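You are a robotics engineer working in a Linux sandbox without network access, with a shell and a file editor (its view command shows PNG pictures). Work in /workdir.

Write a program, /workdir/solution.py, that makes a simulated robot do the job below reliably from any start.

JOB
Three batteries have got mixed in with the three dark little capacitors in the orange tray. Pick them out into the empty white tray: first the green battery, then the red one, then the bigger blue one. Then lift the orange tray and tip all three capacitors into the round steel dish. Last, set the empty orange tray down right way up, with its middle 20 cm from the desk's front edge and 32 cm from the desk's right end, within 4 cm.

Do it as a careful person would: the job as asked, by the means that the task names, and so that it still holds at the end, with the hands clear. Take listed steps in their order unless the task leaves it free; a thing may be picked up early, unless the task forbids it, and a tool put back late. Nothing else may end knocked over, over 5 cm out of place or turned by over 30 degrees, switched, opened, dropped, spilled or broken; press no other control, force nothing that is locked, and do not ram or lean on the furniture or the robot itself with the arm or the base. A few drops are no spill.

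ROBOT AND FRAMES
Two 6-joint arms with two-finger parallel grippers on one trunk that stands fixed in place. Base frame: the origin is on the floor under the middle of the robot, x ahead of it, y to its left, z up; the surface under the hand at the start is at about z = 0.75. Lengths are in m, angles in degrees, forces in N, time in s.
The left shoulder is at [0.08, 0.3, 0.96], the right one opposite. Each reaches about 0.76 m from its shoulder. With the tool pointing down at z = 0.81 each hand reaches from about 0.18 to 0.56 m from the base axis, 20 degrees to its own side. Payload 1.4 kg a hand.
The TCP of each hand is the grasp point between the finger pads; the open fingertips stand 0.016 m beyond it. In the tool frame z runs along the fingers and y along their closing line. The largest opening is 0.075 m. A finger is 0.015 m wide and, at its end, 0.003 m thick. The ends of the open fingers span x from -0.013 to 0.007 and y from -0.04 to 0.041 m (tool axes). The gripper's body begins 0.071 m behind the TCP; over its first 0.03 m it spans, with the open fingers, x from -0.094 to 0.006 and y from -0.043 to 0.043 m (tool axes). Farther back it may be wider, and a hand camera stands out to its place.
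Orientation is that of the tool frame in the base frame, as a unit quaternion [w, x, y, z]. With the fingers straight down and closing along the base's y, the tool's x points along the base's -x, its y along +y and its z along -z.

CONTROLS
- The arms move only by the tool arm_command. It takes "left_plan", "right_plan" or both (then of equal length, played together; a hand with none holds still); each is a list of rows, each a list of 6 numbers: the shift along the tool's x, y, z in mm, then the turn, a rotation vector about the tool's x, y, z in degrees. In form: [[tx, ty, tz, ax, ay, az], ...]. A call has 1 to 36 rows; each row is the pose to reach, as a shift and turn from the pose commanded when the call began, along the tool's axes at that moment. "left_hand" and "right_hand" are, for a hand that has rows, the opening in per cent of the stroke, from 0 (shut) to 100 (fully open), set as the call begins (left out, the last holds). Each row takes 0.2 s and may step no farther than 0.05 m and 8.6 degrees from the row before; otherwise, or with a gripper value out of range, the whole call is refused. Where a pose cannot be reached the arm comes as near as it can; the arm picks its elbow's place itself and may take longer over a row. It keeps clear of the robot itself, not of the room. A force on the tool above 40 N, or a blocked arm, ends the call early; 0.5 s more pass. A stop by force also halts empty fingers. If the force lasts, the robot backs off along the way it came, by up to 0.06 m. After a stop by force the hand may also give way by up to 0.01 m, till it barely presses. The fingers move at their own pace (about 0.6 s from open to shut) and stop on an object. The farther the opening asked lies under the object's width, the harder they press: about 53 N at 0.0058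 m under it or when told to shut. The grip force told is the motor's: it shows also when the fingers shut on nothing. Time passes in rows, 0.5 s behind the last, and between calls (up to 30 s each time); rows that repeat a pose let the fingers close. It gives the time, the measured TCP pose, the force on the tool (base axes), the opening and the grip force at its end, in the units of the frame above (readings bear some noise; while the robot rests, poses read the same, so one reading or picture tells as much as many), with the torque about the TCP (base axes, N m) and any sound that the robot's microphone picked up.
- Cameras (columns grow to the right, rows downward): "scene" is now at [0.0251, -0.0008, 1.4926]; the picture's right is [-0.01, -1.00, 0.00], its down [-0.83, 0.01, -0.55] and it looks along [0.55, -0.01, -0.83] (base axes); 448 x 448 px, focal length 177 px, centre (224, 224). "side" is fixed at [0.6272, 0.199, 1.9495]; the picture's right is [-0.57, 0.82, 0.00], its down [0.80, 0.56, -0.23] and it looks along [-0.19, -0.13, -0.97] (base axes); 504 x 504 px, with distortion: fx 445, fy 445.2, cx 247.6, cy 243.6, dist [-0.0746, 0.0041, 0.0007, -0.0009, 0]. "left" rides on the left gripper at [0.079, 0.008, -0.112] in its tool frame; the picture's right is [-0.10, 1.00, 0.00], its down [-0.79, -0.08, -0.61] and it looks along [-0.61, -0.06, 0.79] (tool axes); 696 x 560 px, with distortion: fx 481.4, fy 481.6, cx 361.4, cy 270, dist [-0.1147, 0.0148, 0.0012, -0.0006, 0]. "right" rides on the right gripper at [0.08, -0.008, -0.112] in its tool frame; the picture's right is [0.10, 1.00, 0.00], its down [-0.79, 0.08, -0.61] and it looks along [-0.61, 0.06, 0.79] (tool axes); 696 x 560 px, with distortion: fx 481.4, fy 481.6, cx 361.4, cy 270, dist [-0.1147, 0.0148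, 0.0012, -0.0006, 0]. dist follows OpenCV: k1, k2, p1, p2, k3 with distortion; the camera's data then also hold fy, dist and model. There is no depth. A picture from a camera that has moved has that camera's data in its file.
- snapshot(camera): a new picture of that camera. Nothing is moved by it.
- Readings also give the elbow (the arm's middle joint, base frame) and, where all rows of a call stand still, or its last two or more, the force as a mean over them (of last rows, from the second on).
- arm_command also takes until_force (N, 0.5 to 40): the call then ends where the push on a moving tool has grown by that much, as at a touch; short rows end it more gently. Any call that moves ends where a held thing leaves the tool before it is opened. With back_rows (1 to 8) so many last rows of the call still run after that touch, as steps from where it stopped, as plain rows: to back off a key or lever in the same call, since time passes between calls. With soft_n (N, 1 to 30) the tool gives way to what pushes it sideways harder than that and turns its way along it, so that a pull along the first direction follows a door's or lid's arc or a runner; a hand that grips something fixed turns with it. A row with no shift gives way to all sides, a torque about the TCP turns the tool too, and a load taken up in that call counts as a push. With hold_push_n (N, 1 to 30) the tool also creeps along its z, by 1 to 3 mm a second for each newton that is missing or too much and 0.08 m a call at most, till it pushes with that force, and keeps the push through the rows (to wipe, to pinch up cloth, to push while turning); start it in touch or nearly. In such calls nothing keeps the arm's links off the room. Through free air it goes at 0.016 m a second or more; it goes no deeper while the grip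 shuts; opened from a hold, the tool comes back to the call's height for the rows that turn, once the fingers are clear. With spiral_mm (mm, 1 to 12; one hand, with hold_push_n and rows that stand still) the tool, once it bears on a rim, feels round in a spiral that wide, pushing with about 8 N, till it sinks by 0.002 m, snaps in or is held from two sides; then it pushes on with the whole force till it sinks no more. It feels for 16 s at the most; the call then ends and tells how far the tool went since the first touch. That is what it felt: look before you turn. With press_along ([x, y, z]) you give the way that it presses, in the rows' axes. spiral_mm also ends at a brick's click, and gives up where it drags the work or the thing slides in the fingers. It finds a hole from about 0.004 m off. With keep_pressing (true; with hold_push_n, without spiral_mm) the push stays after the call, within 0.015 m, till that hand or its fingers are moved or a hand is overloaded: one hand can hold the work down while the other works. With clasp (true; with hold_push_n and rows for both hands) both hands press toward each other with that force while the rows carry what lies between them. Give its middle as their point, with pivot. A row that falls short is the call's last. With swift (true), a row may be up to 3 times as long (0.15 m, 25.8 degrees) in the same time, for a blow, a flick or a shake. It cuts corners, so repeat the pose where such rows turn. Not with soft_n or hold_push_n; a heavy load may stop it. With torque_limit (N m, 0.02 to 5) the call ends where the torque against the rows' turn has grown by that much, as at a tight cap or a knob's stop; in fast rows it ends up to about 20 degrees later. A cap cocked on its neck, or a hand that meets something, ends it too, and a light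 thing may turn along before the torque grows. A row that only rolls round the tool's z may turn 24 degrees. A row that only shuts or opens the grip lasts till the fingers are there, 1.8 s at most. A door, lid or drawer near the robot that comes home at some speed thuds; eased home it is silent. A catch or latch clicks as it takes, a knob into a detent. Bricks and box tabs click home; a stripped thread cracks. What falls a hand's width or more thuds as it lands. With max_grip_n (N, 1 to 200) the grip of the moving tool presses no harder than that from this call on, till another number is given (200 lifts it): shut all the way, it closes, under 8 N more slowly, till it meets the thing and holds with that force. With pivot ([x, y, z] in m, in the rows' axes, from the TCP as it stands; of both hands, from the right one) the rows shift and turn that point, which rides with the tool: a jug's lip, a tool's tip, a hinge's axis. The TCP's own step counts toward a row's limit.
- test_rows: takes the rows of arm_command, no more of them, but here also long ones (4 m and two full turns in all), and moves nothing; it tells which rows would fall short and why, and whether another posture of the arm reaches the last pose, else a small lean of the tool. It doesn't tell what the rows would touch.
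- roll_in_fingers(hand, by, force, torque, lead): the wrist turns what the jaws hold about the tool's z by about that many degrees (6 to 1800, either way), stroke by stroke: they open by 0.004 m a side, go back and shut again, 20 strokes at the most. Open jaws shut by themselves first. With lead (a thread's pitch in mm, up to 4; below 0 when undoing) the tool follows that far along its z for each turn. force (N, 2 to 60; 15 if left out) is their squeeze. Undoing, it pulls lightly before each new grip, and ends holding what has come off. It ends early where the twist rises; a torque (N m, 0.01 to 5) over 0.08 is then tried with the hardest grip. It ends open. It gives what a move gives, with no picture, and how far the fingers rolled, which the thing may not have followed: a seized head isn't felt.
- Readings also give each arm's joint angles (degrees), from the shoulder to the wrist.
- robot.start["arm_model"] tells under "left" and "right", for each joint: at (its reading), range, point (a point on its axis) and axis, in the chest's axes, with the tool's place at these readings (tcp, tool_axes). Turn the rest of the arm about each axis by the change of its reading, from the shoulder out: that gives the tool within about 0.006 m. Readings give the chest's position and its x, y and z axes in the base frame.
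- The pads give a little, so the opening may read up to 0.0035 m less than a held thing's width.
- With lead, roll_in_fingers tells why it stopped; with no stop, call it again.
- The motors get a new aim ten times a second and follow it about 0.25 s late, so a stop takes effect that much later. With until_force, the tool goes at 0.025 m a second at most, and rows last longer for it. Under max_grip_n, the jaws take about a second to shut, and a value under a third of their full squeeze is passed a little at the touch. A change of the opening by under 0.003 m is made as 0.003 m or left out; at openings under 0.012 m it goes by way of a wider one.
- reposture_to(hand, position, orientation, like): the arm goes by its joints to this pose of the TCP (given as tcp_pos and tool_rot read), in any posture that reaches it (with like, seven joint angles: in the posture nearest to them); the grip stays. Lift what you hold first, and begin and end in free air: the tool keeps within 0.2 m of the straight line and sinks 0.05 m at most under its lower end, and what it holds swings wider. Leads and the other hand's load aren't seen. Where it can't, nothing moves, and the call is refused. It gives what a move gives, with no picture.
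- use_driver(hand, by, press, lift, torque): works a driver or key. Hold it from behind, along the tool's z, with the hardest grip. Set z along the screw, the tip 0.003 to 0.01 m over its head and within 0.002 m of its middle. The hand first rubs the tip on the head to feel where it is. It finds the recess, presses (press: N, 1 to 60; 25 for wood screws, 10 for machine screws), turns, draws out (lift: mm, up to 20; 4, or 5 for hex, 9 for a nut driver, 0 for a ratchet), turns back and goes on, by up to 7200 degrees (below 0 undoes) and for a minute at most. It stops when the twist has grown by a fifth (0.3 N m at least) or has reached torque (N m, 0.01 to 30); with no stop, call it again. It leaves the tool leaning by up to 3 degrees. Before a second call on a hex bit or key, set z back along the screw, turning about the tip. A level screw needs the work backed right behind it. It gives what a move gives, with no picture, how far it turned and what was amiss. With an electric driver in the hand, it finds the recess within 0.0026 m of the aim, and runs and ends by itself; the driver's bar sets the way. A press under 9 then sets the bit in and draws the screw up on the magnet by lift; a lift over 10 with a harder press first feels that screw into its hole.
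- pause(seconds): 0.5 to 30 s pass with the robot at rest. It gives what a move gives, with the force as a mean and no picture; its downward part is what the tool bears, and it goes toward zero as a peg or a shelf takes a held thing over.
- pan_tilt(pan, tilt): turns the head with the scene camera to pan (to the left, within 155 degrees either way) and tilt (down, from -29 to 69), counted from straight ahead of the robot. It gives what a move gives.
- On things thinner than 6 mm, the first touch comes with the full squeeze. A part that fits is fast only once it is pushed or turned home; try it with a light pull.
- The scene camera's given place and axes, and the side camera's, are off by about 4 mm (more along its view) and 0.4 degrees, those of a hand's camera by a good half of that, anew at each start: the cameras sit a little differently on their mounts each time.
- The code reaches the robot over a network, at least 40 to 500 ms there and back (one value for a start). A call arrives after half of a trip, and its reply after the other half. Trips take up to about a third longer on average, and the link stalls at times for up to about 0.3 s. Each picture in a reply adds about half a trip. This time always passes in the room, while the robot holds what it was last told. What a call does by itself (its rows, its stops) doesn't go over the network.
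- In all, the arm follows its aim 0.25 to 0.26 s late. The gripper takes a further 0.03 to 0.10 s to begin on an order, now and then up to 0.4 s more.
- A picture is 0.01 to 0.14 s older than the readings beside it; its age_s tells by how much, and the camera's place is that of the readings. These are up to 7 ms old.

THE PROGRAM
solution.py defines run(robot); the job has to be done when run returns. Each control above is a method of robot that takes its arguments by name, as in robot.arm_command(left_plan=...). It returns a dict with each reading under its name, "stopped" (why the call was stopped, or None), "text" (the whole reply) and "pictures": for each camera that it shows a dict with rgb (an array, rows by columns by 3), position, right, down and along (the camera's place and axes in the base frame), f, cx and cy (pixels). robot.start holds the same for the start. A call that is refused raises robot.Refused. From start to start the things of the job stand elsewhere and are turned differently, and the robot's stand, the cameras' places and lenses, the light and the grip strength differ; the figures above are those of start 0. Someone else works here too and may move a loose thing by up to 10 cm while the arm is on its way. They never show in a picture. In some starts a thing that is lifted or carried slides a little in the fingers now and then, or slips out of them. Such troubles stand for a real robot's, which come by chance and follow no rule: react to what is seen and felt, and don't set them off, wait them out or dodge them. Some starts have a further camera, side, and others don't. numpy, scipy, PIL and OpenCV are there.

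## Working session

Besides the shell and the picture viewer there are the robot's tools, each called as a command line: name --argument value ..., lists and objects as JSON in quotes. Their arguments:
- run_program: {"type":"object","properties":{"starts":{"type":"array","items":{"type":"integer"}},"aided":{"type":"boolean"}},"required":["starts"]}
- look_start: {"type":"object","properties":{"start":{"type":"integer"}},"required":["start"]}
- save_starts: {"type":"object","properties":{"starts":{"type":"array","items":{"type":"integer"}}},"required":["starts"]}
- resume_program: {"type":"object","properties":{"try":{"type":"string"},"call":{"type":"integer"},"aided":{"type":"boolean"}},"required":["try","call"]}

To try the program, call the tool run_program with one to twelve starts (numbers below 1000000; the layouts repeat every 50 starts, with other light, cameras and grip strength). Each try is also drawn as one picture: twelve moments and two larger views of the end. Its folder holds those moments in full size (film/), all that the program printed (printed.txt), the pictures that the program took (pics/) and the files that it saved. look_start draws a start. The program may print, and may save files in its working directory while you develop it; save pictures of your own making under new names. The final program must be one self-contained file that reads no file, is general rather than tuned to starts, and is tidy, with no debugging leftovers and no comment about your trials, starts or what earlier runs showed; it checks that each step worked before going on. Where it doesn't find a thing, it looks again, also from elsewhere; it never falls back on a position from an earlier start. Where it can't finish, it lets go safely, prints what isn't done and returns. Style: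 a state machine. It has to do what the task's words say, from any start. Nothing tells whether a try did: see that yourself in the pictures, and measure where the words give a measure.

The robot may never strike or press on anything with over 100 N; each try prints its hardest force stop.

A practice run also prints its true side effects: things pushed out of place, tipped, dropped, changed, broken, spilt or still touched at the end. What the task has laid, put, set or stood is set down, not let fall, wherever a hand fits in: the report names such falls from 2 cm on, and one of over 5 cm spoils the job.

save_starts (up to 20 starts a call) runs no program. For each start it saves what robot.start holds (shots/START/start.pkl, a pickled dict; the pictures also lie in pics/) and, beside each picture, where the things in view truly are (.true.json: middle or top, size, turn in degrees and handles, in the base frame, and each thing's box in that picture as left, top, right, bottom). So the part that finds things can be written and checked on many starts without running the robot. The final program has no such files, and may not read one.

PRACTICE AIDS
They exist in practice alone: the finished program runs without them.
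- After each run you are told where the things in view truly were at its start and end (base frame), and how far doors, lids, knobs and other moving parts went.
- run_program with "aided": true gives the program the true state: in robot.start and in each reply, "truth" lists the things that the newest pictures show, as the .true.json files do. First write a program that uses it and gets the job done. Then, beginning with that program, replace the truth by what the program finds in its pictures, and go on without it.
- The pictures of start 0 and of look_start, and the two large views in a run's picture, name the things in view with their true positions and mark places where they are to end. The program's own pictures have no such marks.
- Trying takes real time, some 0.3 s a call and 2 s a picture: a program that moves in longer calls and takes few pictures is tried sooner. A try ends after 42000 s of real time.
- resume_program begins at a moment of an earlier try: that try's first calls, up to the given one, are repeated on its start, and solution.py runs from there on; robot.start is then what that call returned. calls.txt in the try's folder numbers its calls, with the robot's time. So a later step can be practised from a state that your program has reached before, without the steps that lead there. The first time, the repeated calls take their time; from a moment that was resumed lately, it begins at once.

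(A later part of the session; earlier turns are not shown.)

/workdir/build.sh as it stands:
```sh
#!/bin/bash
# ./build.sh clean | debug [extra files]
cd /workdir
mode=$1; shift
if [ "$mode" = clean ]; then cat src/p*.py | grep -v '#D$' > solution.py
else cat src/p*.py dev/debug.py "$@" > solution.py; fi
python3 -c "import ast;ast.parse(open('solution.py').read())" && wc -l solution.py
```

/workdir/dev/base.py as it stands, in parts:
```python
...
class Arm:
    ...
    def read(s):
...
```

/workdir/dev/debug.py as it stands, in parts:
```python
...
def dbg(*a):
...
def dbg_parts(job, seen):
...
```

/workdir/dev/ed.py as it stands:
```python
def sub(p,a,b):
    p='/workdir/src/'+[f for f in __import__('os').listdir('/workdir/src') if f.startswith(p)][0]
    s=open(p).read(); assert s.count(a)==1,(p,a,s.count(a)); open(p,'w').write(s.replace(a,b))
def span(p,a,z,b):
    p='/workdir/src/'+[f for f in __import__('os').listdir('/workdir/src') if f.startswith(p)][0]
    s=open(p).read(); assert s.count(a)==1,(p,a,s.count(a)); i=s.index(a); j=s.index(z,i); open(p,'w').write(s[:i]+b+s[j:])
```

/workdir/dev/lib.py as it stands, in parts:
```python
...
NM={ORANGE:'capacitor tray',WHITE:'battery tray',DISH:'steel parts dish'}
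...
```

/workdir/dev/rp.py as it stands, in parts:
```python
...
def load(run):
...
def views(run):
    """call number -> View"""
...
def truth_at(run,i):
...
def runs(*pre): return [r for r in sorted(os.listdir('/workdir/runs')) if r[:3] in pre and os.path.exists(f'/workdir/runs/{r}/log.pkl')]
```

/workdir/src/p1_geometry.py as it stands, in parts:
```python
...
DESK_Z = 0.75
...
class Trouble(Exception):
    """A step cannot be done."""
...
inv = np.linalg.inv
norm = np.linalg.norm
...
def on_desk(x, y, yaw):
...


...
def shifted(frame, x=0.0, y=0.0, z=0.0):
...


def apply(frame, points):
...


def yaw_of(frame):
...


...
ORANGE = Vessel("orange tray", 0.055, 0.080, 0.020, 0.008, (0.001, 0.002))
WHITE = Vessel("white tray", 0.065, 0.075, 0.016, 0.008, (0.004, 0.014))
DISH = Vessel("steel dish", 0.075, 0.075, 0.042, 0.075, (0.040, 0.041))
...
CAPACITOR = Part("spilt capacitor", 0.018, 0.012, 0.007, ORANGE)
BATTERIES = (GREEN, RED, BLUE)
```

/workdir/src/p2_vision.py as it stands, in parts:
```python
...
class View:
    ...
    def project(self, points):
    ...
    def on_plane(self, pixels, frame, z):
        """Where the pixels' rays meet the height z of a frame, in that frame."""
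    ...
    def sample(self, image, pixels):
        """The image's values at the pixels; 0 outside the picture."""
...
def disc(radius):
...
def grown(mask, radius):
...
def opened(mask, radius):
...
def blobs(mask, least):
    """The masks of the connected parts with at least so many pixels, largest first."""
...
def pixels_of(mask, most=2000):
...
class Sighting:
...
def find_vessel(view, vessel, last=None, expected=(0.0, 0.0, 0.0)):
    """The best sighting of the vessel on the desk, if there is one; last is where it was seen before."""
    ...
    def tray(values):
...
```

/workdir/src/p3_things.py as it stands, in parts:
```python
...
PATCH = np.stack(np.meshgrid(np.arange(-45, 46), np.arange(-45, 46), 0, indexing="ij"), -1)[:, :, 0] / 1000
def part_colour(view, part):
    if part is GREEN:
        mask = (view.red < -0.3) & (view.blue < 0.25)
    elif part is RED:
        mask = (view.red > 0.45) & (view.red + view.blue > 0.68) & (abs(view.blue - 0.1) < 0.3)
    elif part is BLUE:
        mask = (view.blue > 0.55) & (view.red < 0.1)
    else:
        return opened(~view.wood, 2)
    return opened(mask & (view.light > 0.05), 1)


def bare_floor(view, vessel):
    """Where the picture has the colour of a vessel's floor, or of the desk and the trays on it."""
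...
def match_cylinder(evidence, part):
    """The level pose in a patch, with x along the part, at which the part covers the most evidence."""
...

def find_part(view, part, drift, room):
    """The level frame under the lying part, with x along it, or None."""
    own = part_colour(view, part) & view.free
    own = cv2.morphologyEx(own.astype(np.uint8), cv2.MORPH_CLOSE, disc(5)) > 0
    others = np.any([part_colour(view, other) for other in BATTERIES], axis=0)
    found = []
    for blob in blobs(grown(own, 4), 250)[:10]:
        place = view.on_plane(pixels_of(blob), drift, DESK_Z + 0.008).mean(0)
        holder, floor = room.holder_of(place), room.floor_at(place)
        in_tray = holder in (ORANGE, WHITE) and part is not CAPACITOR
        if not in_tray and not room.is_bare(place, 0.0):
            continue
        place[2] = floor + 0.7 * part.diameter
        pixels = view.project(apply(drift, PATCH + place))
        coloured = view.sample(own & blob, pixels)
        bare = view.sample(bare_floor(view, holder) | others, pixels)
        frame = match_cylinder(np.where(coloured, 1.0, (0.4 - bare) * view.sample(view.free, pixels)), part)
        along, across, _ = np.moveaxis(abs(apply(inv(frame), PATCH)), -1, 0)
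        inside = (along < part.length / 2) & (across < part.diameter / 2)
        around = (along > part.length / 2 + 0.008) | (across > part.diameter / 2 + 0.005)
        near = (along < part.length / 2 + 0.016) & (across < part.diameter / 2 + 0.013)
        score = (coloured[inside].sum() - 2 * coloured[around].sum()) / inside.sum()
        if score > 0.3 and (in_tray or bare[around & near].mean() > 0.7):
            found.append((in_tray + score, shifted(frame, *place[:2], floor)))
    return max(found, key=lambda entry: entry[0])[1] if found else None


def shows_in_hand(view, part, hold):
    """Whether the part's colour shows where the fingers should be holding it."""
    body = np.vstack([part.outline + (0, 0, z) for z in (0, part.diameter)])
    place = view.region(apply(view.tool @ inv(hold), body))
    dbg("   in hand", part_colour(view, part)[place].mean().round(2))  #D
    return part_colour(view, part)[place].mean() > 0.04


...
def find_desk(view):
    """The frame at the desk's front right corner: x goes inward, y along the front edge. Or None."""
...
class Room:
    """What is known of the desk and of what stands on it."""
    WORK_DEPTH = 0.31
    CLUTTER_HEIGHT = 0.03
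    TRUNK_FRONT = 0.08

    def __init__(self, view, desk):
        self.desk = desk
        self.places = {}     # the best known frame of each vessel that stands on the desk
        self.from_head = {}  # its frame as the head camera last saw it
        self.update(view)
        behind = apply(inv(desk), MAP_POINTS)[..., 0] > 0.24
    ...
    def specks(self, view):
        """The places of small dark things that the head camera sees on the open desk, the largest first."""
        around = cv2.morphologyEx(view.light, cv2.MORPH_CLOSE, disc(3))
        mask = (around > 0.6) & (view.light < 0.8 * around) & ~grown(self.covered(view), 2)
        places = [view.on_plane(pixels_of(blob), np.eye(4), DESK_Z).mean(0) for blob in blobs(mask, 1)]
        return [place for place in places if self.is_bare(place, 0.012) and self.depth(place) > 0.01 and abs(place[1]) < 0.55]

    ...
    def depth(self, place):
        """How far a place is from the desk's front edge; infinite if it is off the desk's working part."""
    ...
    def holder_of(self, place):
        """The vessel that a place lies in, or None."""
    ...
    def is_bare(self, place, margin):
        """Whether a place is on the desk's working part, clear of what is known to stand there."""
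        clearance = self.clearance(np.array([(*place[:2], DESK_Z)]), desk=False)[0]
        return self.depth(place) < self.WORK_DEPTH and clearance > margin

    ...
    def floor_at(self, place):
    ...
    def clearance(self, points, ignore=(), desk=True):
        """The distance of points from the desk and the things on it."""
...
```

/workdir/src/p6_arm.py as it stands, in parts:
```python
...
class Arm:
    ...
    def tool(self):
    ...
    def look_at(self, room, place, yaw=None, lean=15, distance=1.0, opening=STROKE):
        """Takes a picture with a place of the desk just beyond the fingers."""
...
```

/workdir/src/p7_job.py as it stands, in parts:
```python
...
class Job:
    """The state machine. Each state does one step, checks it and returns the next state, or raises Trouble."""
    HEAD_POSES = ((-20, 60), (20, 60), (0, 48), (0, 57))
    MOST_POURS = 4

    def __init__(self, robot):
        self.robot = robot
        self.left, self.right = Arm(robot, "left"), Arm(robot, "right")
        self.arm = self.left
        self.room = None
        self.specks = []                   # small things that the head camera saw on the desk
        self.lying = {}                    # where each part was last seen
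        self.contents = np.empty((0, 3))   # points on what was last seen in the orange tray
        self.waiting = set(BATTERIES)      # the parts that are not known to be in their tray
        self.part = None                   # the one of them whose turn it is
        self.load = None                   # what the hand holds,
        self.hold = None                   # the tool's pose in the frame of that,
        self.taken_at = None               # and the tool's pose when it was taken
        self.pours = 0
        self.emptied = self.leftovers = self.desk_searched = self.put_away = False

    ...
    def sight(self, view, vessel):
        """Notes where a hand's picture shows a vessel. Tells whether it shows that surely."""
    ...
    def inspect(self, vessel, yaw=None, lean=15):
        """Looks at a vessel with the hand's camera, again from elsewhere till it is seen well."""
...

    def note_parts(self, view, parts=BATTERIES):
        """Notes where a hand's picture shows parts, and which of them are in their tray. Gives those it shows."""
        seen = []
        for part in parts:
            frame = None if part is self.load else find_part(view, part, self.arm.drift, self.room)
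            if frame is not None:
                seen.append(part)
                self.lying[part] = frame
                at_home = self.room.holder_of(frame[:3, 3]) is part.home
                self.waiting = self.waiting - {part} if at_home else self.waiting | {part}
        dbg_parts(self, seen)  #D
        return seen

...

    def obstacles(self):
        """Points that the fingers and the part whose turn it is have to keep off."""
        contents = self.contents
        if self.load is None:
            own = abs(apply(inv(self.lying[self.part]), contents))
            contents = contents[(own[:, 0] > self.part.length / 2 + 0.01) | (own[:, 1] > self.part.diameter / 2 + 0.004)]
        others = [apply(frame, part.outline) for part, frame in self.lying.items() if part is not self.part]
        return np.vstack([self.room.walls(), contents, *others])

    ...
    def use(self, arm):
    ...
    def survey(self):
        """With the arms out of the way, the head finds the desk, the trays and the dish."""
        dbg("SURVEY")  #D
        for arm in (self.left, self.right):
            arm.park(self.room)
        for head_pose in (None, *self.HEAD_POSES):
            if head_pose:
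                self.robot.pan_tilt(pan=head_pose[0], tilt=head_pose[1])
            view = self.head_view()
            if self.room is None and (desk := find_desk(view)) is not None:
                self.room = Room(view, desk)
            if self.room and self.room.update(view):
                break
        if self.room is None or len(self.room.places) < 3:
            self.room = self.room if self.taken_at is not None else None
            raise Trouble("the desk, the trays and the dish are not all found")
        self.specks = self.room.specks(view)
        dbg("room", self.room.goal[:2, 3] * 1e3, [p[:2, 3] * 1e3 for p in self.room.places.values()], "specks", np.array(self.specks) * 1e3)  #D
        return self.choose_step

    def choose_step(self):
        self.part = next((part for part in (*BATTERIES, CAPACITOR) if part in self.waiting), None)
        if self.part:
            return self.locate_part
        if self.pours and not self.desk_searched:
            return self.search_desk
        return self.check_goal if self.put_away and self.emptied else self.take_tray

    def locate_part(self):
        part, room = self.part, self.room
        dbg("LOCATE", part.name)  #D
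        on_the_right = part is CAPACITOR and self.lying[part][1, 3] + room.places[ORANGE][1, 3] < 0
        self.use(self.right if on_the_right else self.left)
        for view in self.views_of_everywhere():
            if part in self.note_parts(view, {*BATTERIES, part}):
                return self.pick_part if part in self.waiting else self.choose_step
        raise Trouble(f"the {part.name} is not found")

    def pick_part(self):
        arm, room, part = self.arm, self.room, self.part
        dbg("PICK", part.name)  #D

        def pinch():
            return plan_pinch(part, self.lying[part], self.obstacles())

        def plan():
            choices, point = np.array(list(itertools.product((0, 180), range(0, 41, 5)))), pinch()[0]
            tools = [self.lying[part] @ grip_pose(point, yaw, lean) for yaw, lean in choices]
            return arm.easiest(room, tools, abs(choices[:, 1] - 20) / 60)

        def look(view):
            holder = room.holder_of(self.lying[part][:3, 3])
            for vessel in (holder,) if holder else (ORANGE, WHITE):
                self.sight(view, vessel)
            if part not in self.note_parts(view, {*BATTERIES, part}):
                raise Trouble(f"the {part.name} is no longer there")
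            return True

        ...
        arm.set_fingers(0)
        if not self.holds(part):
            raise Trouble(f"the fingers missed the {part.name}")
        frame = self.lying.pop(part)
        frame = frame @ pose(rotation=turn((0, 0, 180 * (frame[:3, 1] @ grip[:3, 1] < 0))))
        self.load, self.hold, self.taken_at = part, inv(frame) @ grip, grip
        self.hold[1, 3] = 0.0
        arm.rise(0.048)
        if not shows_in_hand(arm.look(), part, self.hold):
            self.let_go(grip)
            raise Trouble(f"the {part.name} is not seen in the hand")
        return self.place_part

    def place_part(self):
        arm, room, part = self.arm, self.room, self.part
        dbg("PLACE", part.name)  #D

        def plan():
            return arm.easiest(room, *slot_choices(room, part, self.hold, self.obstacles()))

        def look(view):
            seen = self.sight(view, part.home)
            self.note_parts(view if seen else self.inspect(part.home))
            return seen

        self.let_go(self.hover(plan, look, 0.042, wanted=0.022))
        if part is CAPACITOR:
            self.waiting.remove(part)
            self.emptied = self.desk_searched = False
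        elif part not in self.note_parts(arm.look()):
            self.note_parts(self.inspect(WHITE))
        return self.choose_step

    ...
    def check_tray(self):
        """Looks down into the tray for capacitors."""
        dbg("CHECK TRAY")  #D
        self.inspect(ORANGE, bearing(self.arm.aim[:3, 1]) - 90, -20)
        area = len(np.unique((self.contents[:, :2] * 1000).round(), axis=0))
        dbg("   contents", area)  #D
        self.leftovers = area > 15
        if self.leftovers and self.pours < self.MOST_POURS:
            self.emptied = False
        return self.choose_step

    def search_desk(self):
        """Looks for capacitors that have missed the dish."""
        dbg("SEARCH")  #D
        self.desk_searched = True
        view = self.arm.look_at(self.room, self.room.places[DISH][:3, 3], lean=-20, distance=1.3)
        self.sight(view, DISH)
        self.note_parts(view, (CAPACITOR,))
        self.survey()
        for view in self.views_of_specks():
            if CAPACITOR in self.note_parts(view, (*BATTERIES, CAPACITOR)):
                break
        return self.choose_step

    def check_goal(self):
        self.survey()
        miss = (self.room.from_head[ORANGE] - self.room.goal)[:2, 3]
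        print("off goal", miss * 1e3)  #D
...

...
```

```bash
cd /workdir && for f in rp lib t_false t_pour check t_dish debug mkexp faults; do echo "=== $f"; cat dev/$f.py; done; ls runs | tail -30
```

```text
=== rp
from lib import *
import builtins,os,re
builtins.dbg=lambda *a:None
_c={}
def load(run):
    if run not in _c:
        _c.clear(); _c[run]=pickle.load(open(f'/workdir/runs/{run}/log.pkl','rb'))
    return _c[run]
def views(run):
    """call number -> View"""
    st,calls=load(run);last=st;out={};mt={}
    for c in ('left','right'):
        try: mt[c]=find_mount(View(st['pictures'][c],tool(st,c),.075),st[c+'_grip_width'])[1]
        except Exception: mt[c]=np.zeros(3)
    for i,(name,kw,r) in enumerate(calls,1):
        if name=='snapshot':
            c=kw['camera'];p=r['pictures'][c]
            out[i]=(lambda p=p,c=c,last=last:View(p) if c in('scene','side') else View(p,tool(last,c),last[c+'_grip_width'],mt[c]))
        elif 'left_tcp_pos' in r: last=r
    return out
def truth_at(run,i):
    return load(run)[1][i-1][2].get('truth')
def runs(*pre): return [r for r in sorted(os.listdir('/workdir/runs')) if r[:3] in pre and os.path.exists(f'/workdir/runs/{r}/log.pkl')]
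=== lib
import sys,pickle,glob,time
exec(''.join(open(f).read() for f in sorted(glob.glob('/workdir/src/p*.py'))))
from mont import montage
from fing import tool
from cam import things,start,loadpic
np.set_printoptions(precision=1,suppress=True,linewidth=200)
NM={ORANGE:'capacitor tray',WHITE:'battery tray',DISH:'steel parts dish'}
def true_place(st,ves):
    t=[t for t in things(st) if t['name']==NM[ves]][0]
    return on_desk(*t['centre'][:2],t['yaw']+90*(ves is ORANGE))
def draw(v,sg=()):
    im=v.rgb[...,::-1].copy()
    for ves,fr in sg:
        for z in (0,ves.height): cv2.polylines(im,[(v.project(apply(fr,ves.ring(z)))*16).astype(np.int32)],True,(0,255,0),1,cv2.LINE_AA,4)
    return im
=== t_false
from rp import *
from multiprocessing import Pool
def one(run):
    st,calls=load(run);vs=views(run);v=vs[min(vs)]();room=Room(v,find_desk(v));out=[];n=0;known={}
    for k,(name,kw,r) in enumerate(calls,1):
        for t in r.get('truth') or []:
            if 'centre' not in t: continue
            if t['name']=='capacitor': known[max(t['size'])]=np.array(t['centre'])
            for ves in NM:
                if t['name']==NM[ves]: room.places[ves]=on_desk(*t['centre'][:2],t['yaw']+90*(ves is ORANGE))
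        if k not in vs or kw['camera']=='scene' : continue
        v=vs[k]();n+=1
        if v.tool[2,3]<.8: continue
        tr=[t for t in r['truth'] if 'centre' in t]
        for part in (*BATTERIES,CAPACITOR):
            f=find_part(v,part,np.eye(4),room)
            cands=[t['centre'] for t in tr if t['name'] in (('capacitor',) if part is CAPACITOR else ('small battery','aa battery'))]
            d=min([norm(f[:2,3]-c[:2]) for c in cands],default=1) if f is not None else None
            if f is not None and (part is CAPACITOR or (d>.03 and room.holder_of(f[:3,3]) is None)): out.append(f"{'TRUE' if d<.03 else 'FALSE'} {part.name[0]} #{k} {f[:2,3]*1e3}{yaw_of(f):.0f}")
            if f is None and part is CAPACITOR:
                for t in tr:
                    if t['name']=='capacitor' and t['centre'][2]<.7575 and room.holder_of(t['centre']) is None: out.append(f'miss #{k}')
    return run,n,out
if __name__=='__main__':
    with Pool(2) as p:
        for r in p.imap(one,runs(*sys.argv[1:])): print(r[0],r[1],*r[2],sep='; ')
=== t_pour
from lib import *
def true_room(st):
    s=start(st);v=View(s['pictures']['scene']);o=true_place(st,ORANGE)
    room=Room(v,shifted(o,-.17,-.7));room.places={k:true_place(st,k) for k in NM}
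    u=apply(inv(room.desk),MAP_POINTS)
    room.to_tall=ndimage.distance_transform_edt(~((u[...,0]>.28)&(u[...,1]>.88)&(u[...,1]<1.16)))*MAP_CELL
    room.to_clutter=ndimage.distance_transform_edt(~(u[...,0]>.31))*MAP_CELL
    return room
if __name__=='__main__':
  L=Linkage(start(0),'left')
  for st in map(int,sys.argv[1:]):
    room=true_room(st);o=room.places.pop(ORANGE)
    G=wall_grips((-30,-25,-20,-10,0,20,30));e=np.minimum(ease(L,room,o@G),L.margin(shifted(o,z=.06)@G)/12)
    res=[];t=time.time()
    for g,ee in zip(G[e>.2],e[e>.2]):
        for c in itertools.product((1,-1),(1,-1)):
            for sl in (20,45,70):
                cf,tr=plan_pour(L,room,g,c,sl)
                res.append((min(cf[:-1].min(),ee),ee,cf,g,c,sl,tr))
    res.sort(key=lambda r:-r[0]);print(st,(e>.2).sum(),'%.0fs'%(time.time()-t),o[:2,3]*100,room.places[DISH][:2,3]*100)
    for r in res[:3]: print('  ','%.1f'%r[1],r[2],r[3][:3,3]*1e3,'z',r[3][:3,2]*10,r[4],r[5],L.joints(r[6][-2]@r[3]).round())
=== check
from rp import *
for run in runs(*sys.argv[1:]):
    st,calls=load(run)
    if not st.get('truth'): continue
    last={};t0=np.array([t for t in st['truth'] if t['name']=='capacitor tray'][0]['centre'][:2])
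    for n,kw,r in calls:
        for t in r.get('truth') or []:
            if 'centre' in t: last[(t['name'],max(t['size']) if t['name']=='capacitor' else 0)]=np.array(t['centre'])
    d=last[('steel parts dish',0)]
    caps=[(round(norm((c-d)[:2])*1e3),round((c[2]-.75)*1e3)) for (n,s),c in sorted(last.items()) if n=='capacitor']
    txt=open(f'../runs/{run}/dbg.txt').read()
    print(run,'caps',caps,'goal',(last[('capacitor tray',0)][:2]-t0-(.03,-.38))*1e3,'cont',re.findall(r'contents (\d+)',txt),'pour',re.findall(r'pour (\S+ \d)',txt),'wood',re.findall(r'wood (\S+)',txt),'specks',[len(re.findall(r'\[ ?-?\d',x)) for x in re.findall(r'specks (.*)',txt)],'hand',min(re.findall(r'in hand (\S+)',txt),default=0))
=== t_dish
from rp import *
def dish_calls(run):
    t=open(f'../runs/{run}/dbg.txt').read()
    return [int(m) for m in re.findall(r'SEARCH\n(?:  #\d+ [lr] .*\n)+  #(\d+) snap [lr]',t)]
if __name__=='__main__':
    ims=[]
    for run in runs(*sys.argv[1:]):
        for k in dish_calls(run)[:1]:
            im=views(run)[k]().rgb[:400,:,::-1].copy(); cv2.putText(im,run[9:]+f' {k}',(5,30),0,1,(0,255,0),2); ims.append(cv2.resize(im,None,fx=.55,fy=.55,interpolation=cv2.INTER_AREA))
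    ims+=[ims[0]*0]*(-len(ims)%4)
    cv2.imwrite('/tmp/a.png',np.vstack([np.hstack(ims[i:i+4]) for i in range(0,len(ims),4)]))
=== debug


import pickle, time
np.set_printoptions(precision=1, suppress=True, linewidth=200)
DBG = []
CALLS = []
def dbg(*a):
    DBG.append(' '.join(str(x) for x in a))
def dbg_move(arm, n):
    r, t = arm.reply, arm.tool
    dbg(f"  #{len(CALLS)} {arm.side[0]} n{n} t{r['clock']} aim{arm.aim[:3,3]*1e3} lag{(t[:3,3]-arm.aim[:3,3])*1e3} {turn_vector(t[:3,:3]@arm.aim[:3,:3].T)} w{arm.opening*1e3:.1f} F{np.array(r[arm.side+'_wrist_force'])} m{arm.linkage.margin(arm.aim):.0f}", r['stopped'] or '')
class Recorder:
    def __init__(s, robot):
        s.r = robot; s.start = robot.start; s.Refused = robot.Refused; s.truth = robot.start.get('truth')
    def __getattr__(s, name):
        def call(**kw):
            reply = getattr(s.r, name)(**kw)
            CALLS.append((name, kw, reply))
            if reply.get('truth'): s.truth = reply['truth']
            if name == 'snapshot': dbg(f"  #{len(CALLS)} snap", kw['camera'])
            return reply
        return call
def dbg_truth(robot, *names):
    for t in robot.truth or []:
        if t['name'] in names: dbg('    TRUE', t['name'], np.array(t['centre'])*1e3, t['yaw'], t['tilt'])
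def dbg_sight(job, vessel, g):
    name={ORANGE:'capacitor tray',WHITE:'battery tray',DISH:'steel parts dish'}[vessel]
    t=[(np.array(t['centre'])*1e3,t['yaw'],t['tilt']) for t in job.robot.truth or [] if t['name']==name]
    dbg("   sight", vessel.name, g and f"{g.level[:2,3]*1e3} yaw {yaw_of(g.level):.1f} s{g.score:.2f} d{g.doubt*1e3:.1f} e{g.errors*(1,1,1e3)}", 'TRUE', *(t[0] if t else ()))
def dbg_parts(job, seen):
    t=[f"{np.array(t['centre'])*1e3}{t['yaw']:.0f}" for t in job.robot.truth or [] if t['name'] in ('small battery','aa battery')]
    dbg("   parts", *[f"{p.name[0]}{job.lying[p][:2,3]*1e3}{yaw_of(job.lying[p]):.0f}" for p in seen], 'TRUE', *t)
def dbg_pour(job):
    if job.robot.truth:
        job.robot.snapshot(camera='scene'); dbg_truth(job.robot, 'capacitor tray', 'capacitor')
def dbg_save(robot):
    open('dbg.txt', 'w').write('\n'.join(DBG) + '\n')
    pickle.dump((robot.start, CALLS), open('log.pkl', 'wb'))
_run = run
def run(robot):
    robot = Recorder(robot)
    try:
        (globals().get('experiment') or _run)(robot)
    finally:
        dbg_save(robot)
=== mkexp
import sys,json,glob,subprocess
m={}
for a in sys.argv[1:]:
    s,mode=a.split(':')
    for f in glob.glob(f'/workdir/shots/{int(s)%50}/pics/*scene*.true.json'):
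        d=json.load(open(f)); d=d['things'] if isinstance(d,dict) and 'things' in d else d
        m[tuple([t for t in d if t['name']=='steel parts dish'][0]['centre'][:2])]=mode
open('/tmp/extra.py','w').write(f'MODES={m!r}\n'+open('/workdir/dev/faults.py').read())
print(m); subprocess.run(['/workdir/build.sh','debug','/tmp/extra.py'])
=== faults
# fault injection for practice only
def experiment(robot):
    dish=[t for t in robot.start['truth'] if t['name']=='steel parts dish'][0]['centre']
    mode=min(MODES.items(),key=lambda kv:norm(np.array(kv[0])-dish[:2]))[1]
    print('FAULT',mode); dbg('FAULT',mode)
    kind,*args=mode.split(','); done=[]
    global plan_pour
    if kind=='left':      # first pour stops early
        real=Job.pour; rp=plan_pour
        def pour(self):
            global plan_pour
            if not done:
                done.append(1); n=int(args[0])
                plan_pour=lambda *a:(lambda w,t:(w,[t[0],t[0]]+t[:n]))(*rp(*a))
            try: return real(self)
            finally: plan_pour=rp
        Job.pour=pour
    if kind=='spill':     # first pour is beside the dish
        real=Job.pour; rp=plan_pour
        def pour(self):
            global plan_pour
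            if not done:
                done.append(1); dx,dy=float(args[0]),float(args[1])
                plan_pour=lambda *a:(lambda w,t:(w,[shifted(x,dx,dy) for x in t]))(*rp(*a))
            try: return real(self)
            finally: plan_pour=rp
        Job.pour=pour
    if kind=='drop':      # a battery falls part way to the white tray
        real=Job.place_part
        def place(self):
            if not done and self.part.name[0]==args[0]:
                done.append(1); arm=self.arm; f=float(args[1])
                d=(self.room.places[WHITE]-arm.aim)[:2,3]*f
                arm.move(shifted(arm.aim,*d)); arm.set_fingers(0.03); arm.set_fingers(0)
            return real(self)
        Job.place_part=place
    if kind=='tray':      # the full tray falls on its way
        real=Job.pour
        def pour(self):
            if not done:
                done.append(1); arm=self.arm
                arm.move(shifted(arm.aim,*map(float,args))); arm.set_fingers(0.03); arm.set_fingers(0)
            return real(self)
        Job.pour=pour
    if kind=='giveup':    # a state always fails
        def fail(self): raise Trouble('injected')
        setattr(Job,args[0],fail)
    _run(robot)
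def _wall(robot,which,along):
    job=Job(robot); job.survey(); arm=job.arm; part={'g':GREEN,'b':BLUE}[which]; sgn=1 if which=='g' else -1
    job.part=part; job.locate_part()
    T=job.room.places[ORANGE]; T=T@pose(rotation=turn((0,0,180*(abs(yaw_of(T))>90))))
    f=job.lying[part]; g=shifted(grip_pose(f[:3,3],0,20),y=-sgn*0.017)
    arm.travel(job.room,shifted(g,z=.03),opening=0.0); arm.touch_down(g,0.002); arm.come_free()
    d=0.077-part.diameter-0.004-sgn*(g[1,3]-T[1,3])+0.001
    arm.move(shifted(arm.aim,y=sgn*d),step=0.002); arm.move(shifted(arm.aim,y=-sgn*.005)); arm.rise(.05)
    dbg('PUSHED')
    for k in range(4):
        try:
            job.survey(); job.locate_part(); job.pick_part(); print('picked at try',k+1); return
        except Trouble as t:
            print(t); dbg('TROUBLE',t); job.recover()
_exp=experiment
def experiment(robot):
    dish=[t for t in robot.start['truth'] if t['name']=='steel parts dish'][0]['centre']
    mode=min(MODES.items(),key=lambda kv:norm(np.array(kv[0])-dish[:2]))[1].split(',')
    return _wall(robot,mode[1],0) if mode[0]=='wall' else _exp(robot)
013_start29
013_start30
013_start31
013_start32
014_start24
014_start25
014_start26
014_start27
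014_start28
014_start29
014_start30
014_start32
015_start24
015_start25
015_start26
015_start27
015_start28
015_start29
016_start33
016_start34
016_start35
016_start36
016_start37
016_start38
016_start39
016_start40
016_start41
016_start42
016_start43
016_start44
```

```bash
cd /workdir/dev && cat > /tmp/e.py <<'EOF'
from ed import *
span('p3','def find_part(view','def shows_in_hand','''def find_part(view, part, drift, room, astray):
    """The level frame under the lying part, with x along it, or None. If astray, it may also lie on the desk."""
    own = part_colour(view, part) & view.free
    own = cv2.morphologyEx(own.astype(np.uint8), cv2.MORPH_CLOSE, disc(5)) > 0
    others = np.any([part_colour(view, other) for other in BATTERIES], axis=0)
    found = []
    for blob in blobs(grown(own, 4), 250)[:10]:
        place = view.on_plane(pixels_of(blob), drift, DESK_Z + 0.008).mean(0)
        holder, floor = room.holder_of(place), room.floor_at(place)
        in_tray = holder in (ORANGE, WHITE) and part is not CAPACITOR
        if not in_tray and not (astray and room.is_bare(place, 0.0) and norm(place - view.camera[:3, 3]) < 0.4):
            continue
        place[2] = floor + 0.7 * part.diameter
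        pixels = view.project(apply(drift, PATCH + place))
        coloured = view.sample(own & blob, pixels)
        bare = view.sample(bare_floor(view, holder) | others, pixels)
        frame = match_cylinder(np.where(coloured, 1.0, (0.4 - bare) * view.sample(view.free, pixels)), part)
        along, across, _ = np.moveaxis(abs(apply(inv(frame), PATCH)), -1, 0)
        inside = (along < part.length / 2) & (across < part.diameter / 2)
        around = (along > part.length / 2 + 0.008) | (across > part.diameter / 2 + 0.005)
        near = (along < part.length / 2 + 0.016) & (across < part.diameter / 2 + 0.013)
        score = (coloured[inside].sum() - 2 * coloured[around].sum()) / inside.sum()
        if score > 0.3 and (in_tray or bare[around & near].mean() > 0.7):
            found.append((in_tray + score, shifted(frame, *place[:2], floor)))
    return max(found, key=lambda entry: entry[0])[1] if found else None


''')
sub('p3','''        return [place for place in places if self.is_bare(place, 0.012) and self.depth(place) > 0.01 and abs(place[1]) < 0.55]''',
'''        return [place for place in places if self.is_bare(place, 0.012) and self.depth(place) > 0.01]''')
sub('p3','''        return self.depth(place) < self.WORK_DEPTH and clearance > margin''','''        return self.depth(place) < self.WORK_DEPTH and abs(place[1]) < self.WORK_WIDTH and clearance > margin''')
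sub('p3','''    WORK_DEPTH = 0.31
''','''    WORK_DEPTH, WORK_WIDTH = 0.31, 0.5
''')
span('p7','    def note_parts(','    def obstacles(','''    def note_parts(self, view):
        """Notes where a hand's picture shows parts, and which of them are in their tray. Gives those it shows."""
        seen = []
        for part in {*BATTERIES, self.part} - {self.load}:
            frame = find_part(view, part, self.arm.drift, self.room, astray=part is self.part)
            if frame is not None:
                seen.append(part)
                self.lying[part] = frame
                at_home = self.room.holder_of(frame[:3, 3]) is part.home
                self.waiting = self.waiting - {part} if at_home else self.waiting | {part}
        dbg_parts(self, seen)  #D
        return seen

    def views_of(self, places, **options):
        """Hand pictures of those places of the desk that the hand can get near."""
        for place in places:
            try:
                yield self.arm.look_at(self.room, place, **options)
            except Trouble as trouble:
                print("A place on the desk is passed over:", trouble)

    def views_for_battery(self):
        """Pictures of all the places where the battery may lie, the likeliest first."""
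        yield self.inspect(ORANGE)
        if self.part in self.lying and self.room.holder_of(self.lying[self.part][:3, 3]) is None:
            yield from self.views_of([self.lying[self.part][:3, 3]])
        yield from self.views_of(self.specks)
        yield self.inspect(WHITE)
        for yaw in (-70, 50):
            yield from self.views_of([frame[:3, 3] for frame in self.room.places.values()],
                                     yaw=yaw, lean=-10, distance=1.4)

    def views_for_capacitor(self):
        """Pictures of the desk round the dish, and of the specks that the head camera sees on it now."""
        for view in self.views_of([self.room.places[DISH][:3, 3]], lean=-20, distance=1.3):
            self.sight(view, DISH)
            yield view
        self.survey()
        yield from self.views_of(self.specks)

''')
span('p7','    def choose_step(','    def pick_part(','''    def choose_step(self):
        self.part = next((part for part in BATTERIES if part in self.waiting), None)
        if self.part:
            return self.locate_battery
        if self.pours and not self.desk_searched and self.searches < self.MOST_SEARCHES:
            return self.search_desk
        return self.check_goal if self.put_away and self.emptied else self.take_tray

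    def locate_battery(self):
        dbg("LOCATE", self.part.name)  #D
        self.use(self.left)
        for view in self.views_for_battery():
            if self.part in self.note_parts(view):
                return self.pick_part if self.part in self.waiting else self.choose_step
        raise Trouble(f"the {self.part.name} is not found")

''')
sub('p7','range(0, 41, 5)','range(0, 51, 5)')
sub('p7','''            if part not in self.note_parts(view, {*BATTERIES, part}):
                raise''','''            if part not in self.note_parts(view):
                raise''')
sub('p7','''        if not shows_in_hand(arm''','''        if part in BATTERIES and not shows_in_hand(arm''')
sub('p7','''            self.emptied = self.desk_searched = False
''','''            self.emptied = False
''')
span('p7','    def search_desk(','    def check_goal(','''    def search_desk(self):
        """Looks for capacitors that have missed the dish; they go back into the tray, to be tipped again."""
        dbg("SEARCH")  #D
        self.part, self.searches = CAPACITOR, self.searches + 1
        self.waiting.discard(CAPACITOR)
        for view in self.views_for_capacitor():
            if CAPACITOR in self.note_parts(view):
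                self.use(self.left if self.lying[CAPACITOR][1, 3] + self.room.places[ORANGE][1, 3] > 0 else self.right)
                return self.pick_part
        self.desk_searched = True
        return self.choose_step

''')
sub('p7','    MOST_POURS = 4\n','    MOST_POURS, MOST_SEARCHES = 4, 7\n')
sub('p7','        self.pours = 0\n','        self.pours = self.searches = 0\n')
sub('p7','self.specks = self.room.specks(view)','self.specks = self.room.specks(view)[:6]')
EOF
python3 /tmp/e.py && cd .. && ./build.sh debug && grep -n "SEARCH" -A12 runs/016_start35/dbg.txt | cut -c1-170 | head -40
```

```text
Traceback (most recent call last):
  File "/tmp/e.py", line 1, in <module>
    from ed import *
ModuleNotFoundError: No module named 'ed'
```

```bash
cd /workdir/dev && PYTHONPATH=. python3 /tmp/e.py && cd .. && ./build.sh debug && grep -n "SEARCH" -A32 runs/016_start35/dbg.txt | cut -c1-190 | head -60
```

```text
1599 solution.py
210:SEARCH
211-  #126 l n21 t195.2 aim[472.6 -34.4 895.5] lag[ 0.8 -1.1  7.9] [-0.9 -0.6  0.5] w75.0 F[-5.7  5.7 -2.4] m11 
212-  #127 snap left
213-   sight steel dish [549.2 -85.4] yaw 42.4 s0.98 d1.2 e[-1.2 -0.2  0.7] TRUE [548. -81. 771.] 6.0 0
214-   parts s[ 395.3 -119.2]0 TRUE [547. 372. 759.]-2 [541. 339. 759.]-2 [549. 300. 761.]178
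215-SURVEY
216-  #128 l n15 t199.7 aim[220.  460.  940.7] lag[ 0.  -0.2  0.6] [ 0.1 -0.2  0.2] w75.0 F[-2.4 -4.1 -1.8] m22 
217-  #129 snap scene
218-room [ 596.5 -289.6] [array([552.7, 341.9]), array([549.2, -85.4]), array([528.8, 105.4])] specks [[642.9   2.3 750. ]]
219-  #130 l n20 t205.6 aim[558.7  22.6 850.7] lag[1.6 2.5 6. ] [-0.5 -0.2  0.2] w75.0 F[-6.2  5.3 -1.7] m24 
220-  #131 snap left
221-   parts s[ 650.1 -188. ]58 TRUE [547. 372. 759.]-2 [541. 339. 759.]-2 [549. 300. 761.]178
222-LOCATE spilt capacitor
223-  #132 l n16 t209.8 aim[220.  460.  940.7] lag[ 0.2 -2.3  1.2] [ 0.4 -0.2 -0. ] w75.0 F[-1.7 -2.7 -1.9] m22 
224-  #133 r n17 t214.0 aim[ 579.3 -194.6  862.5] lag[ 0.2 -2.7 -0.7] [ 0.3  0.1 -0.7] w75.0 F[-6.7 -2.   0. ] m21 
225-  #134 snap right
226-   parts TRUE [547. 372. 759.]-2 [541. 339. 759.]-2 [549. 300. 761.]178
227-  #135 r n12 t217.6 aim[447.5  75.1 850.1] lag[ 1.6  1.5 -1.1] [0.2 0.3 0.2] w75.0 F[-7.3 -9.4 -0.3] m39 
228-  #136 snap right
229-   sight orange tray [532.3 109.5] yaw -1.2 s0.99 d1.0 e[-2.8  0.3 -2.3] TRUE [527. 111. 760.] -92.0 0
230-   parts g[546.6 371. ]21 r[544.4 340.6]10 b[549.7 295.3]21 TRUE [547. 372. 759.]-2 [541. 339. 759.]-2 [549. 300. 761.]178
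231-  #137 r n6 t220.3 aim[558.7 -18.2 847.8] lag[ 2.  -3.1  0.8] [-0.1 -0.4 -0.7] w75.0 F[-6.6 -3.8 -0.8] m23 
232-  #138 snap right
233-   parts TRUE [547. 372. 759.]-2 [541. 339. 759.]-2 [549. 300. 761.]178
234-TROUBLE Trouble('the right arm cannot get there') 
235-RECOVER
236-  #139 r n4 t222.0 aim[558.7 -18.2 847.8] lag[ 2.  -3.   0.9] [-0.1 -0.4 -0.7] w75.0 F[-6.7 -3.7  0.3] m23 
237-  #140 r n5 t223.7 aim[558.7 -18.2 897.8] lag[  1.   -4.  -11.5] [-0.5  0.5 -0.4] w75.0 F[ 1.   0.8 -0.8] m11 
238-SURVEY
239-  #141 r n15 t227.5 aim[ 220.  -460.   937.7] lag[-2.1  1.9 -3. ] [-0.2  0.1 -0.6] w75.0 F[-0.9  3.1 -1.9] m22 
240-  #142 snap scene
241-room [ 596.5 -289.6] [array([552.7, 341.9]), array([549.2, -85.4]), array([532.3, 109.5])] specks [[643.6   2.7 750. ]]
242-LOCATE spilt capacitor
```

```bash
cd /workdir/dev && cat > /tmp/v.py <<'EOF'
from rp import *
run='016_start35';vs=views(run)
ims=[vs[k]().rgb[...,::-1] for k in (127,131,134,138)]
cv2.imwrite('/tmp/a.png',cv2.resize(np.vstack([np.hstack(ims[:2]),np.hstack(ims[2:])]),None,fx=.8,fy=.8,interpolation=cv2.INTER_AREA))
for k in (127,129,131,134,138):
    print(k,[(np.array(t['centre'])*1e3,np.array(t['size'])*1e3) for t in truth_at(run,k) if t['name']=='capacitor'])
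EOF
PYTHONPATH=. python3 /tmp/v.py
```

```text
Traceback (most recent call last):
  File "/tmp/v.py", line 1, in <module>
    from rp import *
  File "/workdir/dev/rp.py", line 1, in <module>
    from lib import *
  File "/workdir/dev/lib.py", line 2, in <module>
    exec(''.join(open(f).read() for f in sorted(glob.glob('/workdir/src/p*.py'))))
    ~~~~^^^^^^^^^^^^^^^^^^^^^^^^^^^^^^^^^^^^^^^^^^^^^^^^^^^^^^^^^^^^^^^^^^^^^^^^^^
  File "<string>", line 12, in <module>
ModuleNotFoundError: No module named 'cv2'
```

```bash
cd /workdir/dev && echo $PYTHONPATH && PYTHONPATH=.:$PYTHONPATH python3 /tmp/v.py; cat > /workdir/dev/py <<'EOF'
#!/bin/bash
cd /workdir/dev; PYTHONPATH=.:$PYTHONPATH python3 "$@"
EOF
chmod +x /workdir/dev/py
```

```text
127 [(array([539., -64., 769.]), array([38.,  9.,  9.])), (array([ 523., -117.,  768.]), array([30.,  7.,  7.])), (array([653.,   6., 756.]), array([43., 12., 12.]))]
129 [(array([539., -64., 769.]), array([38.,  9.,  9.])), (array([ 523., -117.,  768.]), array([30.,  7.,  7.])), (array([653.,   6., 756.]), array([43., 12., 12.]))]
131 [(array([539., -64., 769.]), array([38.,  9.,  9.])), (array([ 523., -117.,  768.]), array([30.,  7.,  7.])), (array([653.,   6., 756.]), array([43., 12., 12.]))]
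134 [(array([539., -64., 769.]), array([38.,  9.,  9.])), (array([ 523., -117.,  768.]), array([30.,  7.,  7.])), (array([653.,   6., 756.]), array([43., 12., 12.]))]
138 [(array([539., -64., 769.]), array([38.,  9.,  9.])), (array([ 523., -117.,  768.]), array([30.,  7.,  7.])), (array([653.,   6., 756.]), array([43., 12., 12.]))]
```

View /tmp/a.png

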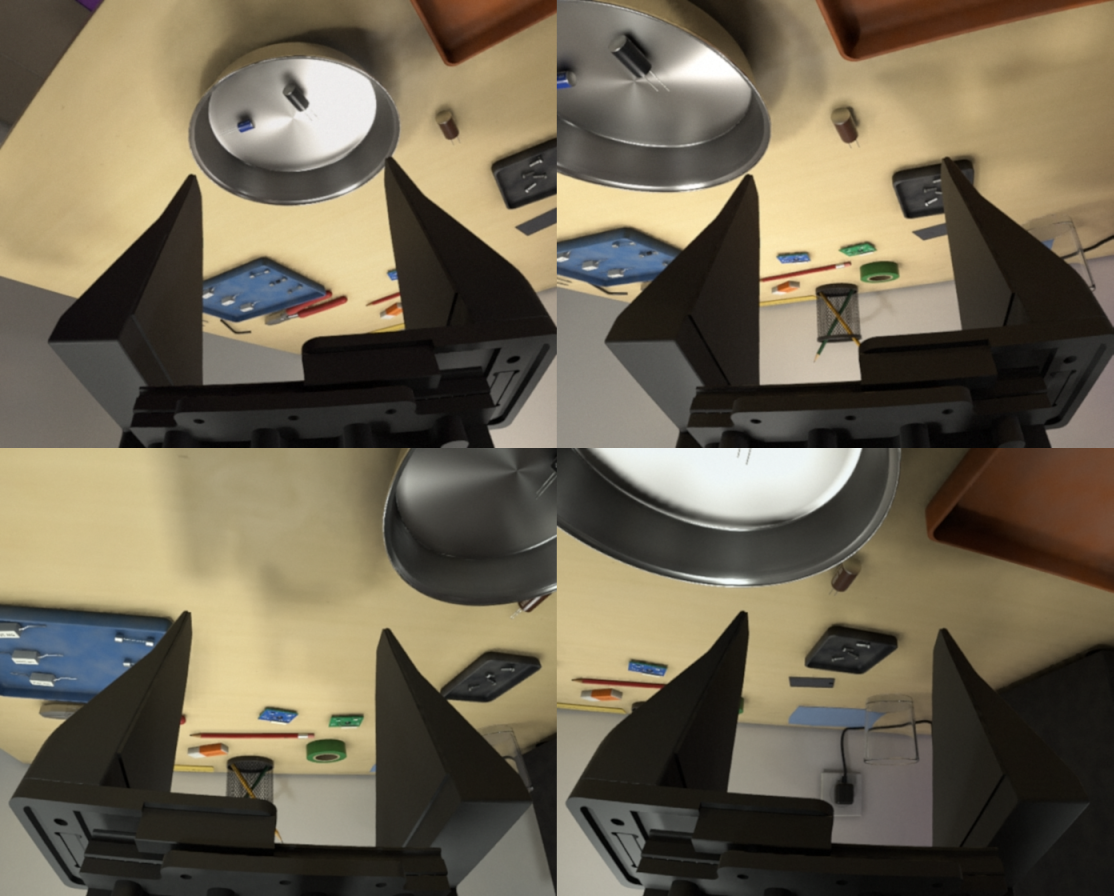

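```bash
cd /workdir/dev && cat > /tmp/e.py <<'EOF'
from ed import *
sub('p3','''        return opened(~view.wood, 2)
''','''        around = cv2.morphologyEx(view.light, cv2.MORPH_CLOSE, np.ones((61, 61), np.uint8))
        return opened(~view.wood | (view.light < 0.55 * around), 2)
''')
EOF
./py /tmp/e.py; cat > t_false.py <<'EOF'
from rp import *
from multiprocessing import Pool
def one(run):
    st,calls=load(run);vs=views(run);v=vs[min(vs)]();room=Room(v,find_desk(v));out=[];n=0;known={}
    txt=open(f'../runs/{run}/dbg.txt').read()
    first=re.search(r'POUR\n\s*#(\d+)',txt); first=int(first.group(1)) if first else 9999
    for k,(name,kw,r) in enumerate(calls,1):
        for t in r.get('truth') or []:
            if 'centre' not in t: continue
            if t['name']=='capacitor': known[max(t['size'])]=np.array(t['centre'])
            for ves in NM:
                if t['name']==NM[ves]: room.places[ves]=on_desk(*t['centre'][:2],t['yaw']+90*(ves is ORANGE))
        if k not in vs or kw['camera']=='scene' or k<first: continue
        v=vs[k]();n+=1
        if v.tool[2,3]<.8: continue
        tr=[t for t in r['truth'] if 'centre' in t]
        s=[s for s in (find_vessel(v,ves,room.places[ves]) for ves in (DISH,ORANGE)) if s and s.score>.85]
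        f=find_part(v,CAPACITOR,s[0].drift if s else np.eye(4),room,True)
        d=min([norm(f[:2,3]-c[:2]) for c in known.values()],default=1) if f is not None else None
        if f is not None: out.append(f"{'TRUE' if d<.03 else 'FALSE'} #{k} {f[:2,3]*1e3}{yaw_of(f):.0f}")
        else:
            for t in tr:
                if t['name']=='capacitor' and t['centre'][2]<.7575 and room.holder_of(t['centre']) is None: out.append(f'miss #{k}')
    return run,n,out
if __name__=='__main__':
    with Pool(2) as p:
        for r in p.imap(one,runs(*sys.argv[1:])):
            if r[2]: print(r[0],r[1],*r[2],sep='; ')
EOF
time ./py t_false.py 014 016 013
```

```text
013_start23; 7; FALSE #103 [590.7 323.6]28
013_start29; 7; FALSE #103 [504.4 339.6]34
014_start30; 8; miss #103; TRUE #107 [419.1  32.7]163; TRUE #110 [421.9  59.3]2; TRUE #112 [424.2  55. ]169; miss #123; miss #125; miss #133
016_start35; 23; TRUE #95 [646.4   4. ]1; miss #97; miss #99; miss #109; miss #118; miss #125; TRUE #127 [645.5   5.3]0; miss #131; miss #134; miss #136; miss #138; miss #144; miss #146; miss #148; miss #154; TRUE #160 [648.7   3. ]-2; miss #166; TRUE #172 [647.9   2.8]169; miss #175; miss #177; miss #185; miss #187; miss #195
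016_start43; 45; FALSE #103 [434.7 285.1]21
real	1m19.445s
user	2m28.161s
sys	0m3.445s
```

```bash
cd /workdir/dev && cat > /tmp/v.py <<'EOF'
from rp import *
ims=[]
for run,k in (('016_start35',131),('016_start35',138),('014_start30',103),('013_start23',103),('013_start29',103),('016_start43',103)):
    v=views(run)[k]()
    m=part_colour(v,CAPACITOR)&v.free
    im=v.rgb[...,::-1].copy(); cv2.drawContours(im,cv2.findContours(m.astype(np.uint8),cv2.RETR_LIST,cv2.CHAIN_APPROX_NONE)[0],-1,(0,255,0),1)
    ims.append(cv2.resize(im[:420],None,fx=.7,fy=.7,interpolation=cv2.INTER_AREA))
cv2.imwrite('/tmp/a.png',np.vstack([np.hstack(ims[:3]),np.hstack(ims[3:])]))
EOF
./py /tmp/v.py
```

```text
(no output)
```

View /tmp/a.png

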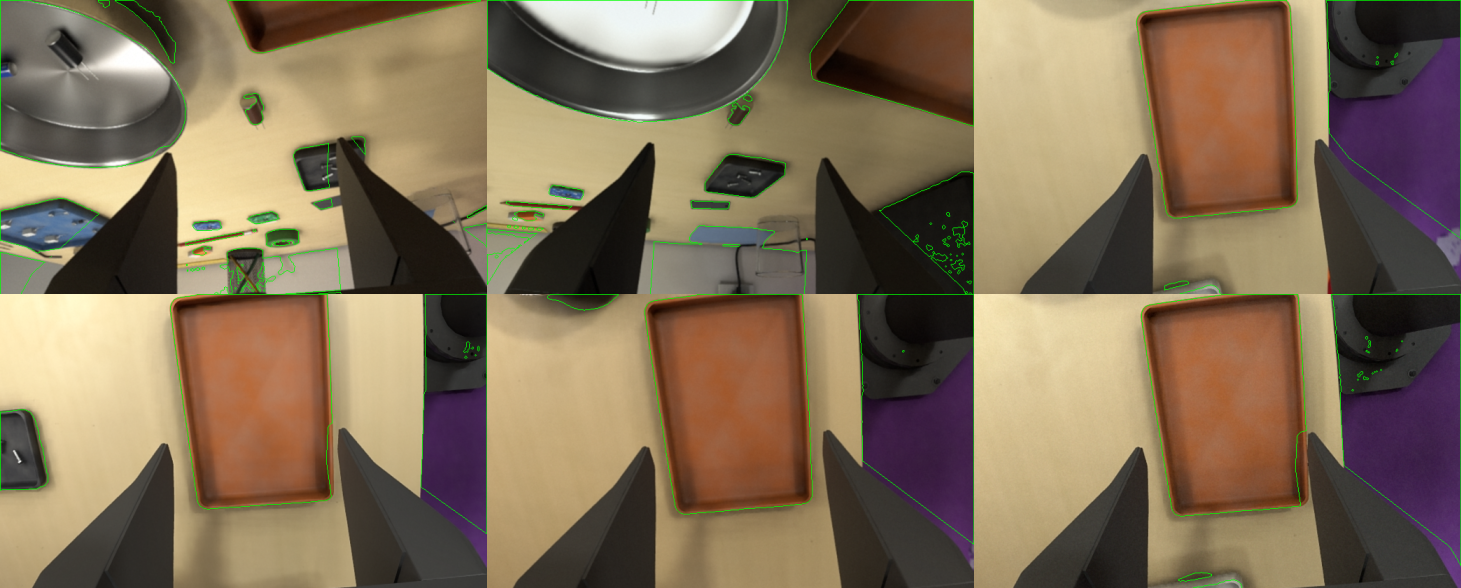

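```bash
cd /workdir/dev && cat > /tmp/v.py <<'EOF'
from rp import *
import inspect
src=open('../src/p3_things.py').read()
s=src[src.index('def find_part'):src.index('def shows_in_hand')]
s=s.replace("        if not in_tray and not","        print('   blob',blob.sum(),place*1e3,round(room.depth(place),3),room.clearance(np.array([(*place[:2],DESK_Z)]),desk=False)*1e3,round(norm(place-view.camera[:3,3]),2))\n        if not in_tray and not").replace("        if score > 0.3","        print('      score',round(score,2),round(coloured[inside].mean(),2),bare[around&near].mean().round(2),view.sample(view.free,pixels)[near].mean().round(2))\n        if score > 0.3")
exec(s)
for run,ks in (('016_start35',(127,131)),('014_start30',(107,110)),('013_start23',(103,)),('013_start29',(103,)),('016_start43',(103,))):
    st,calls=load(run);vs=views(run);v=vs[min(vs)]();room=Room(v,find_desk(v))
    for k,(name,kw,r) in enumerate(calls,1):
        for t in r.get('truth') or []:
            for ves in NM:
                if t['name']==NM[ves] and 'centre' in t: room.places[ves]=on_desk(*t['centre'][:2],t['yaw']+90*(ves is ORANGE))
        if k in ks:
            v=vs[k](); print(run,k)
            s=[s for s in (find_vessel(v,ves,room.places[ves]) for ves in (DISH,ORANGE)) if s and s.score>.85]
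            find_part(v,CAPACITOR,s[0].drift if s else np.eye(4),room,True)
EOF
./py /tmp/v.py | grep -B1 -e score -e start -e "blob.*\[6[345]" | grep -v "^--"
```

```text
016_start35 127
   blob 1249 [885.   39.8 758. ] 0.487 [0.] 0.55
   blob 1026 [641.5   6.3 758. ] 0.244 [52.9] 0.35
      score 0.54 1.0 1.0 1.0
   blob 962 [ 403.  -256.9  758. ] 0.006 [153.] 0.37
      score 0.35 0.86 0.57 0.63
   blob 729 [ 400.1 -121.9  758. ] 0.003 [78.5] 0.28
      score 0.46 0.46 0.51 0.52
016_start35 131
   blob 2690 [ 955.  -177.9  758. ] 0.558 [12.6] 0.59
   blob 1467 [643.    5.5 758. ] 0.245 [53.5] 0.27
      score 0.19 0.99 1.0 1.0
   blob 955 [1248.3  331.3  758. ] 0.849 [-12.] 0.87
014_start30 107
   blob 656 [419.1  32.7 758. ] 0.07 [29.7] 0.27
      score 0.53 0.53 0.99 1.0
   blob 488 [ 347.  -139.2  758. ] inf [109.3] 0.32
014_start30 110
   blob 34214 [514.2   4.6 758. ] 0.165 [-32.6] 0.31
   blob 17919 [320.9 217.2 758. ] inf [65.1] 0.25
   blob 765 [421.9  59.3 758. ] 0.073 [4.7] 0.24
      score 0.45 0.45 1.0 1.0
   blob 276 [894.1 -59.6 758. ] 0.545 [36.9] 0.66
013_start23 103
   blob 662 [594.7 324.6 758. ] 0.189 [7.6] 0.34
      score 0.33 0.41 1.0 1.0
013_start29 103
   blob 8448 [426.9 335.9 758. ] 0.064 [59.3] 0.35
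      score -28.76 1.0 0.75 0.85
   blob 576 [503.4 339.6 758. ] 0.14 [10.5] 0.36
      score 0.53 0.53 0.9 0.94
016_start43 103
   blob 816 [436.7 286.1 758. ] 0.135 [4.9] 0.32
      score 0.57 0.59 1.0 1.0
```

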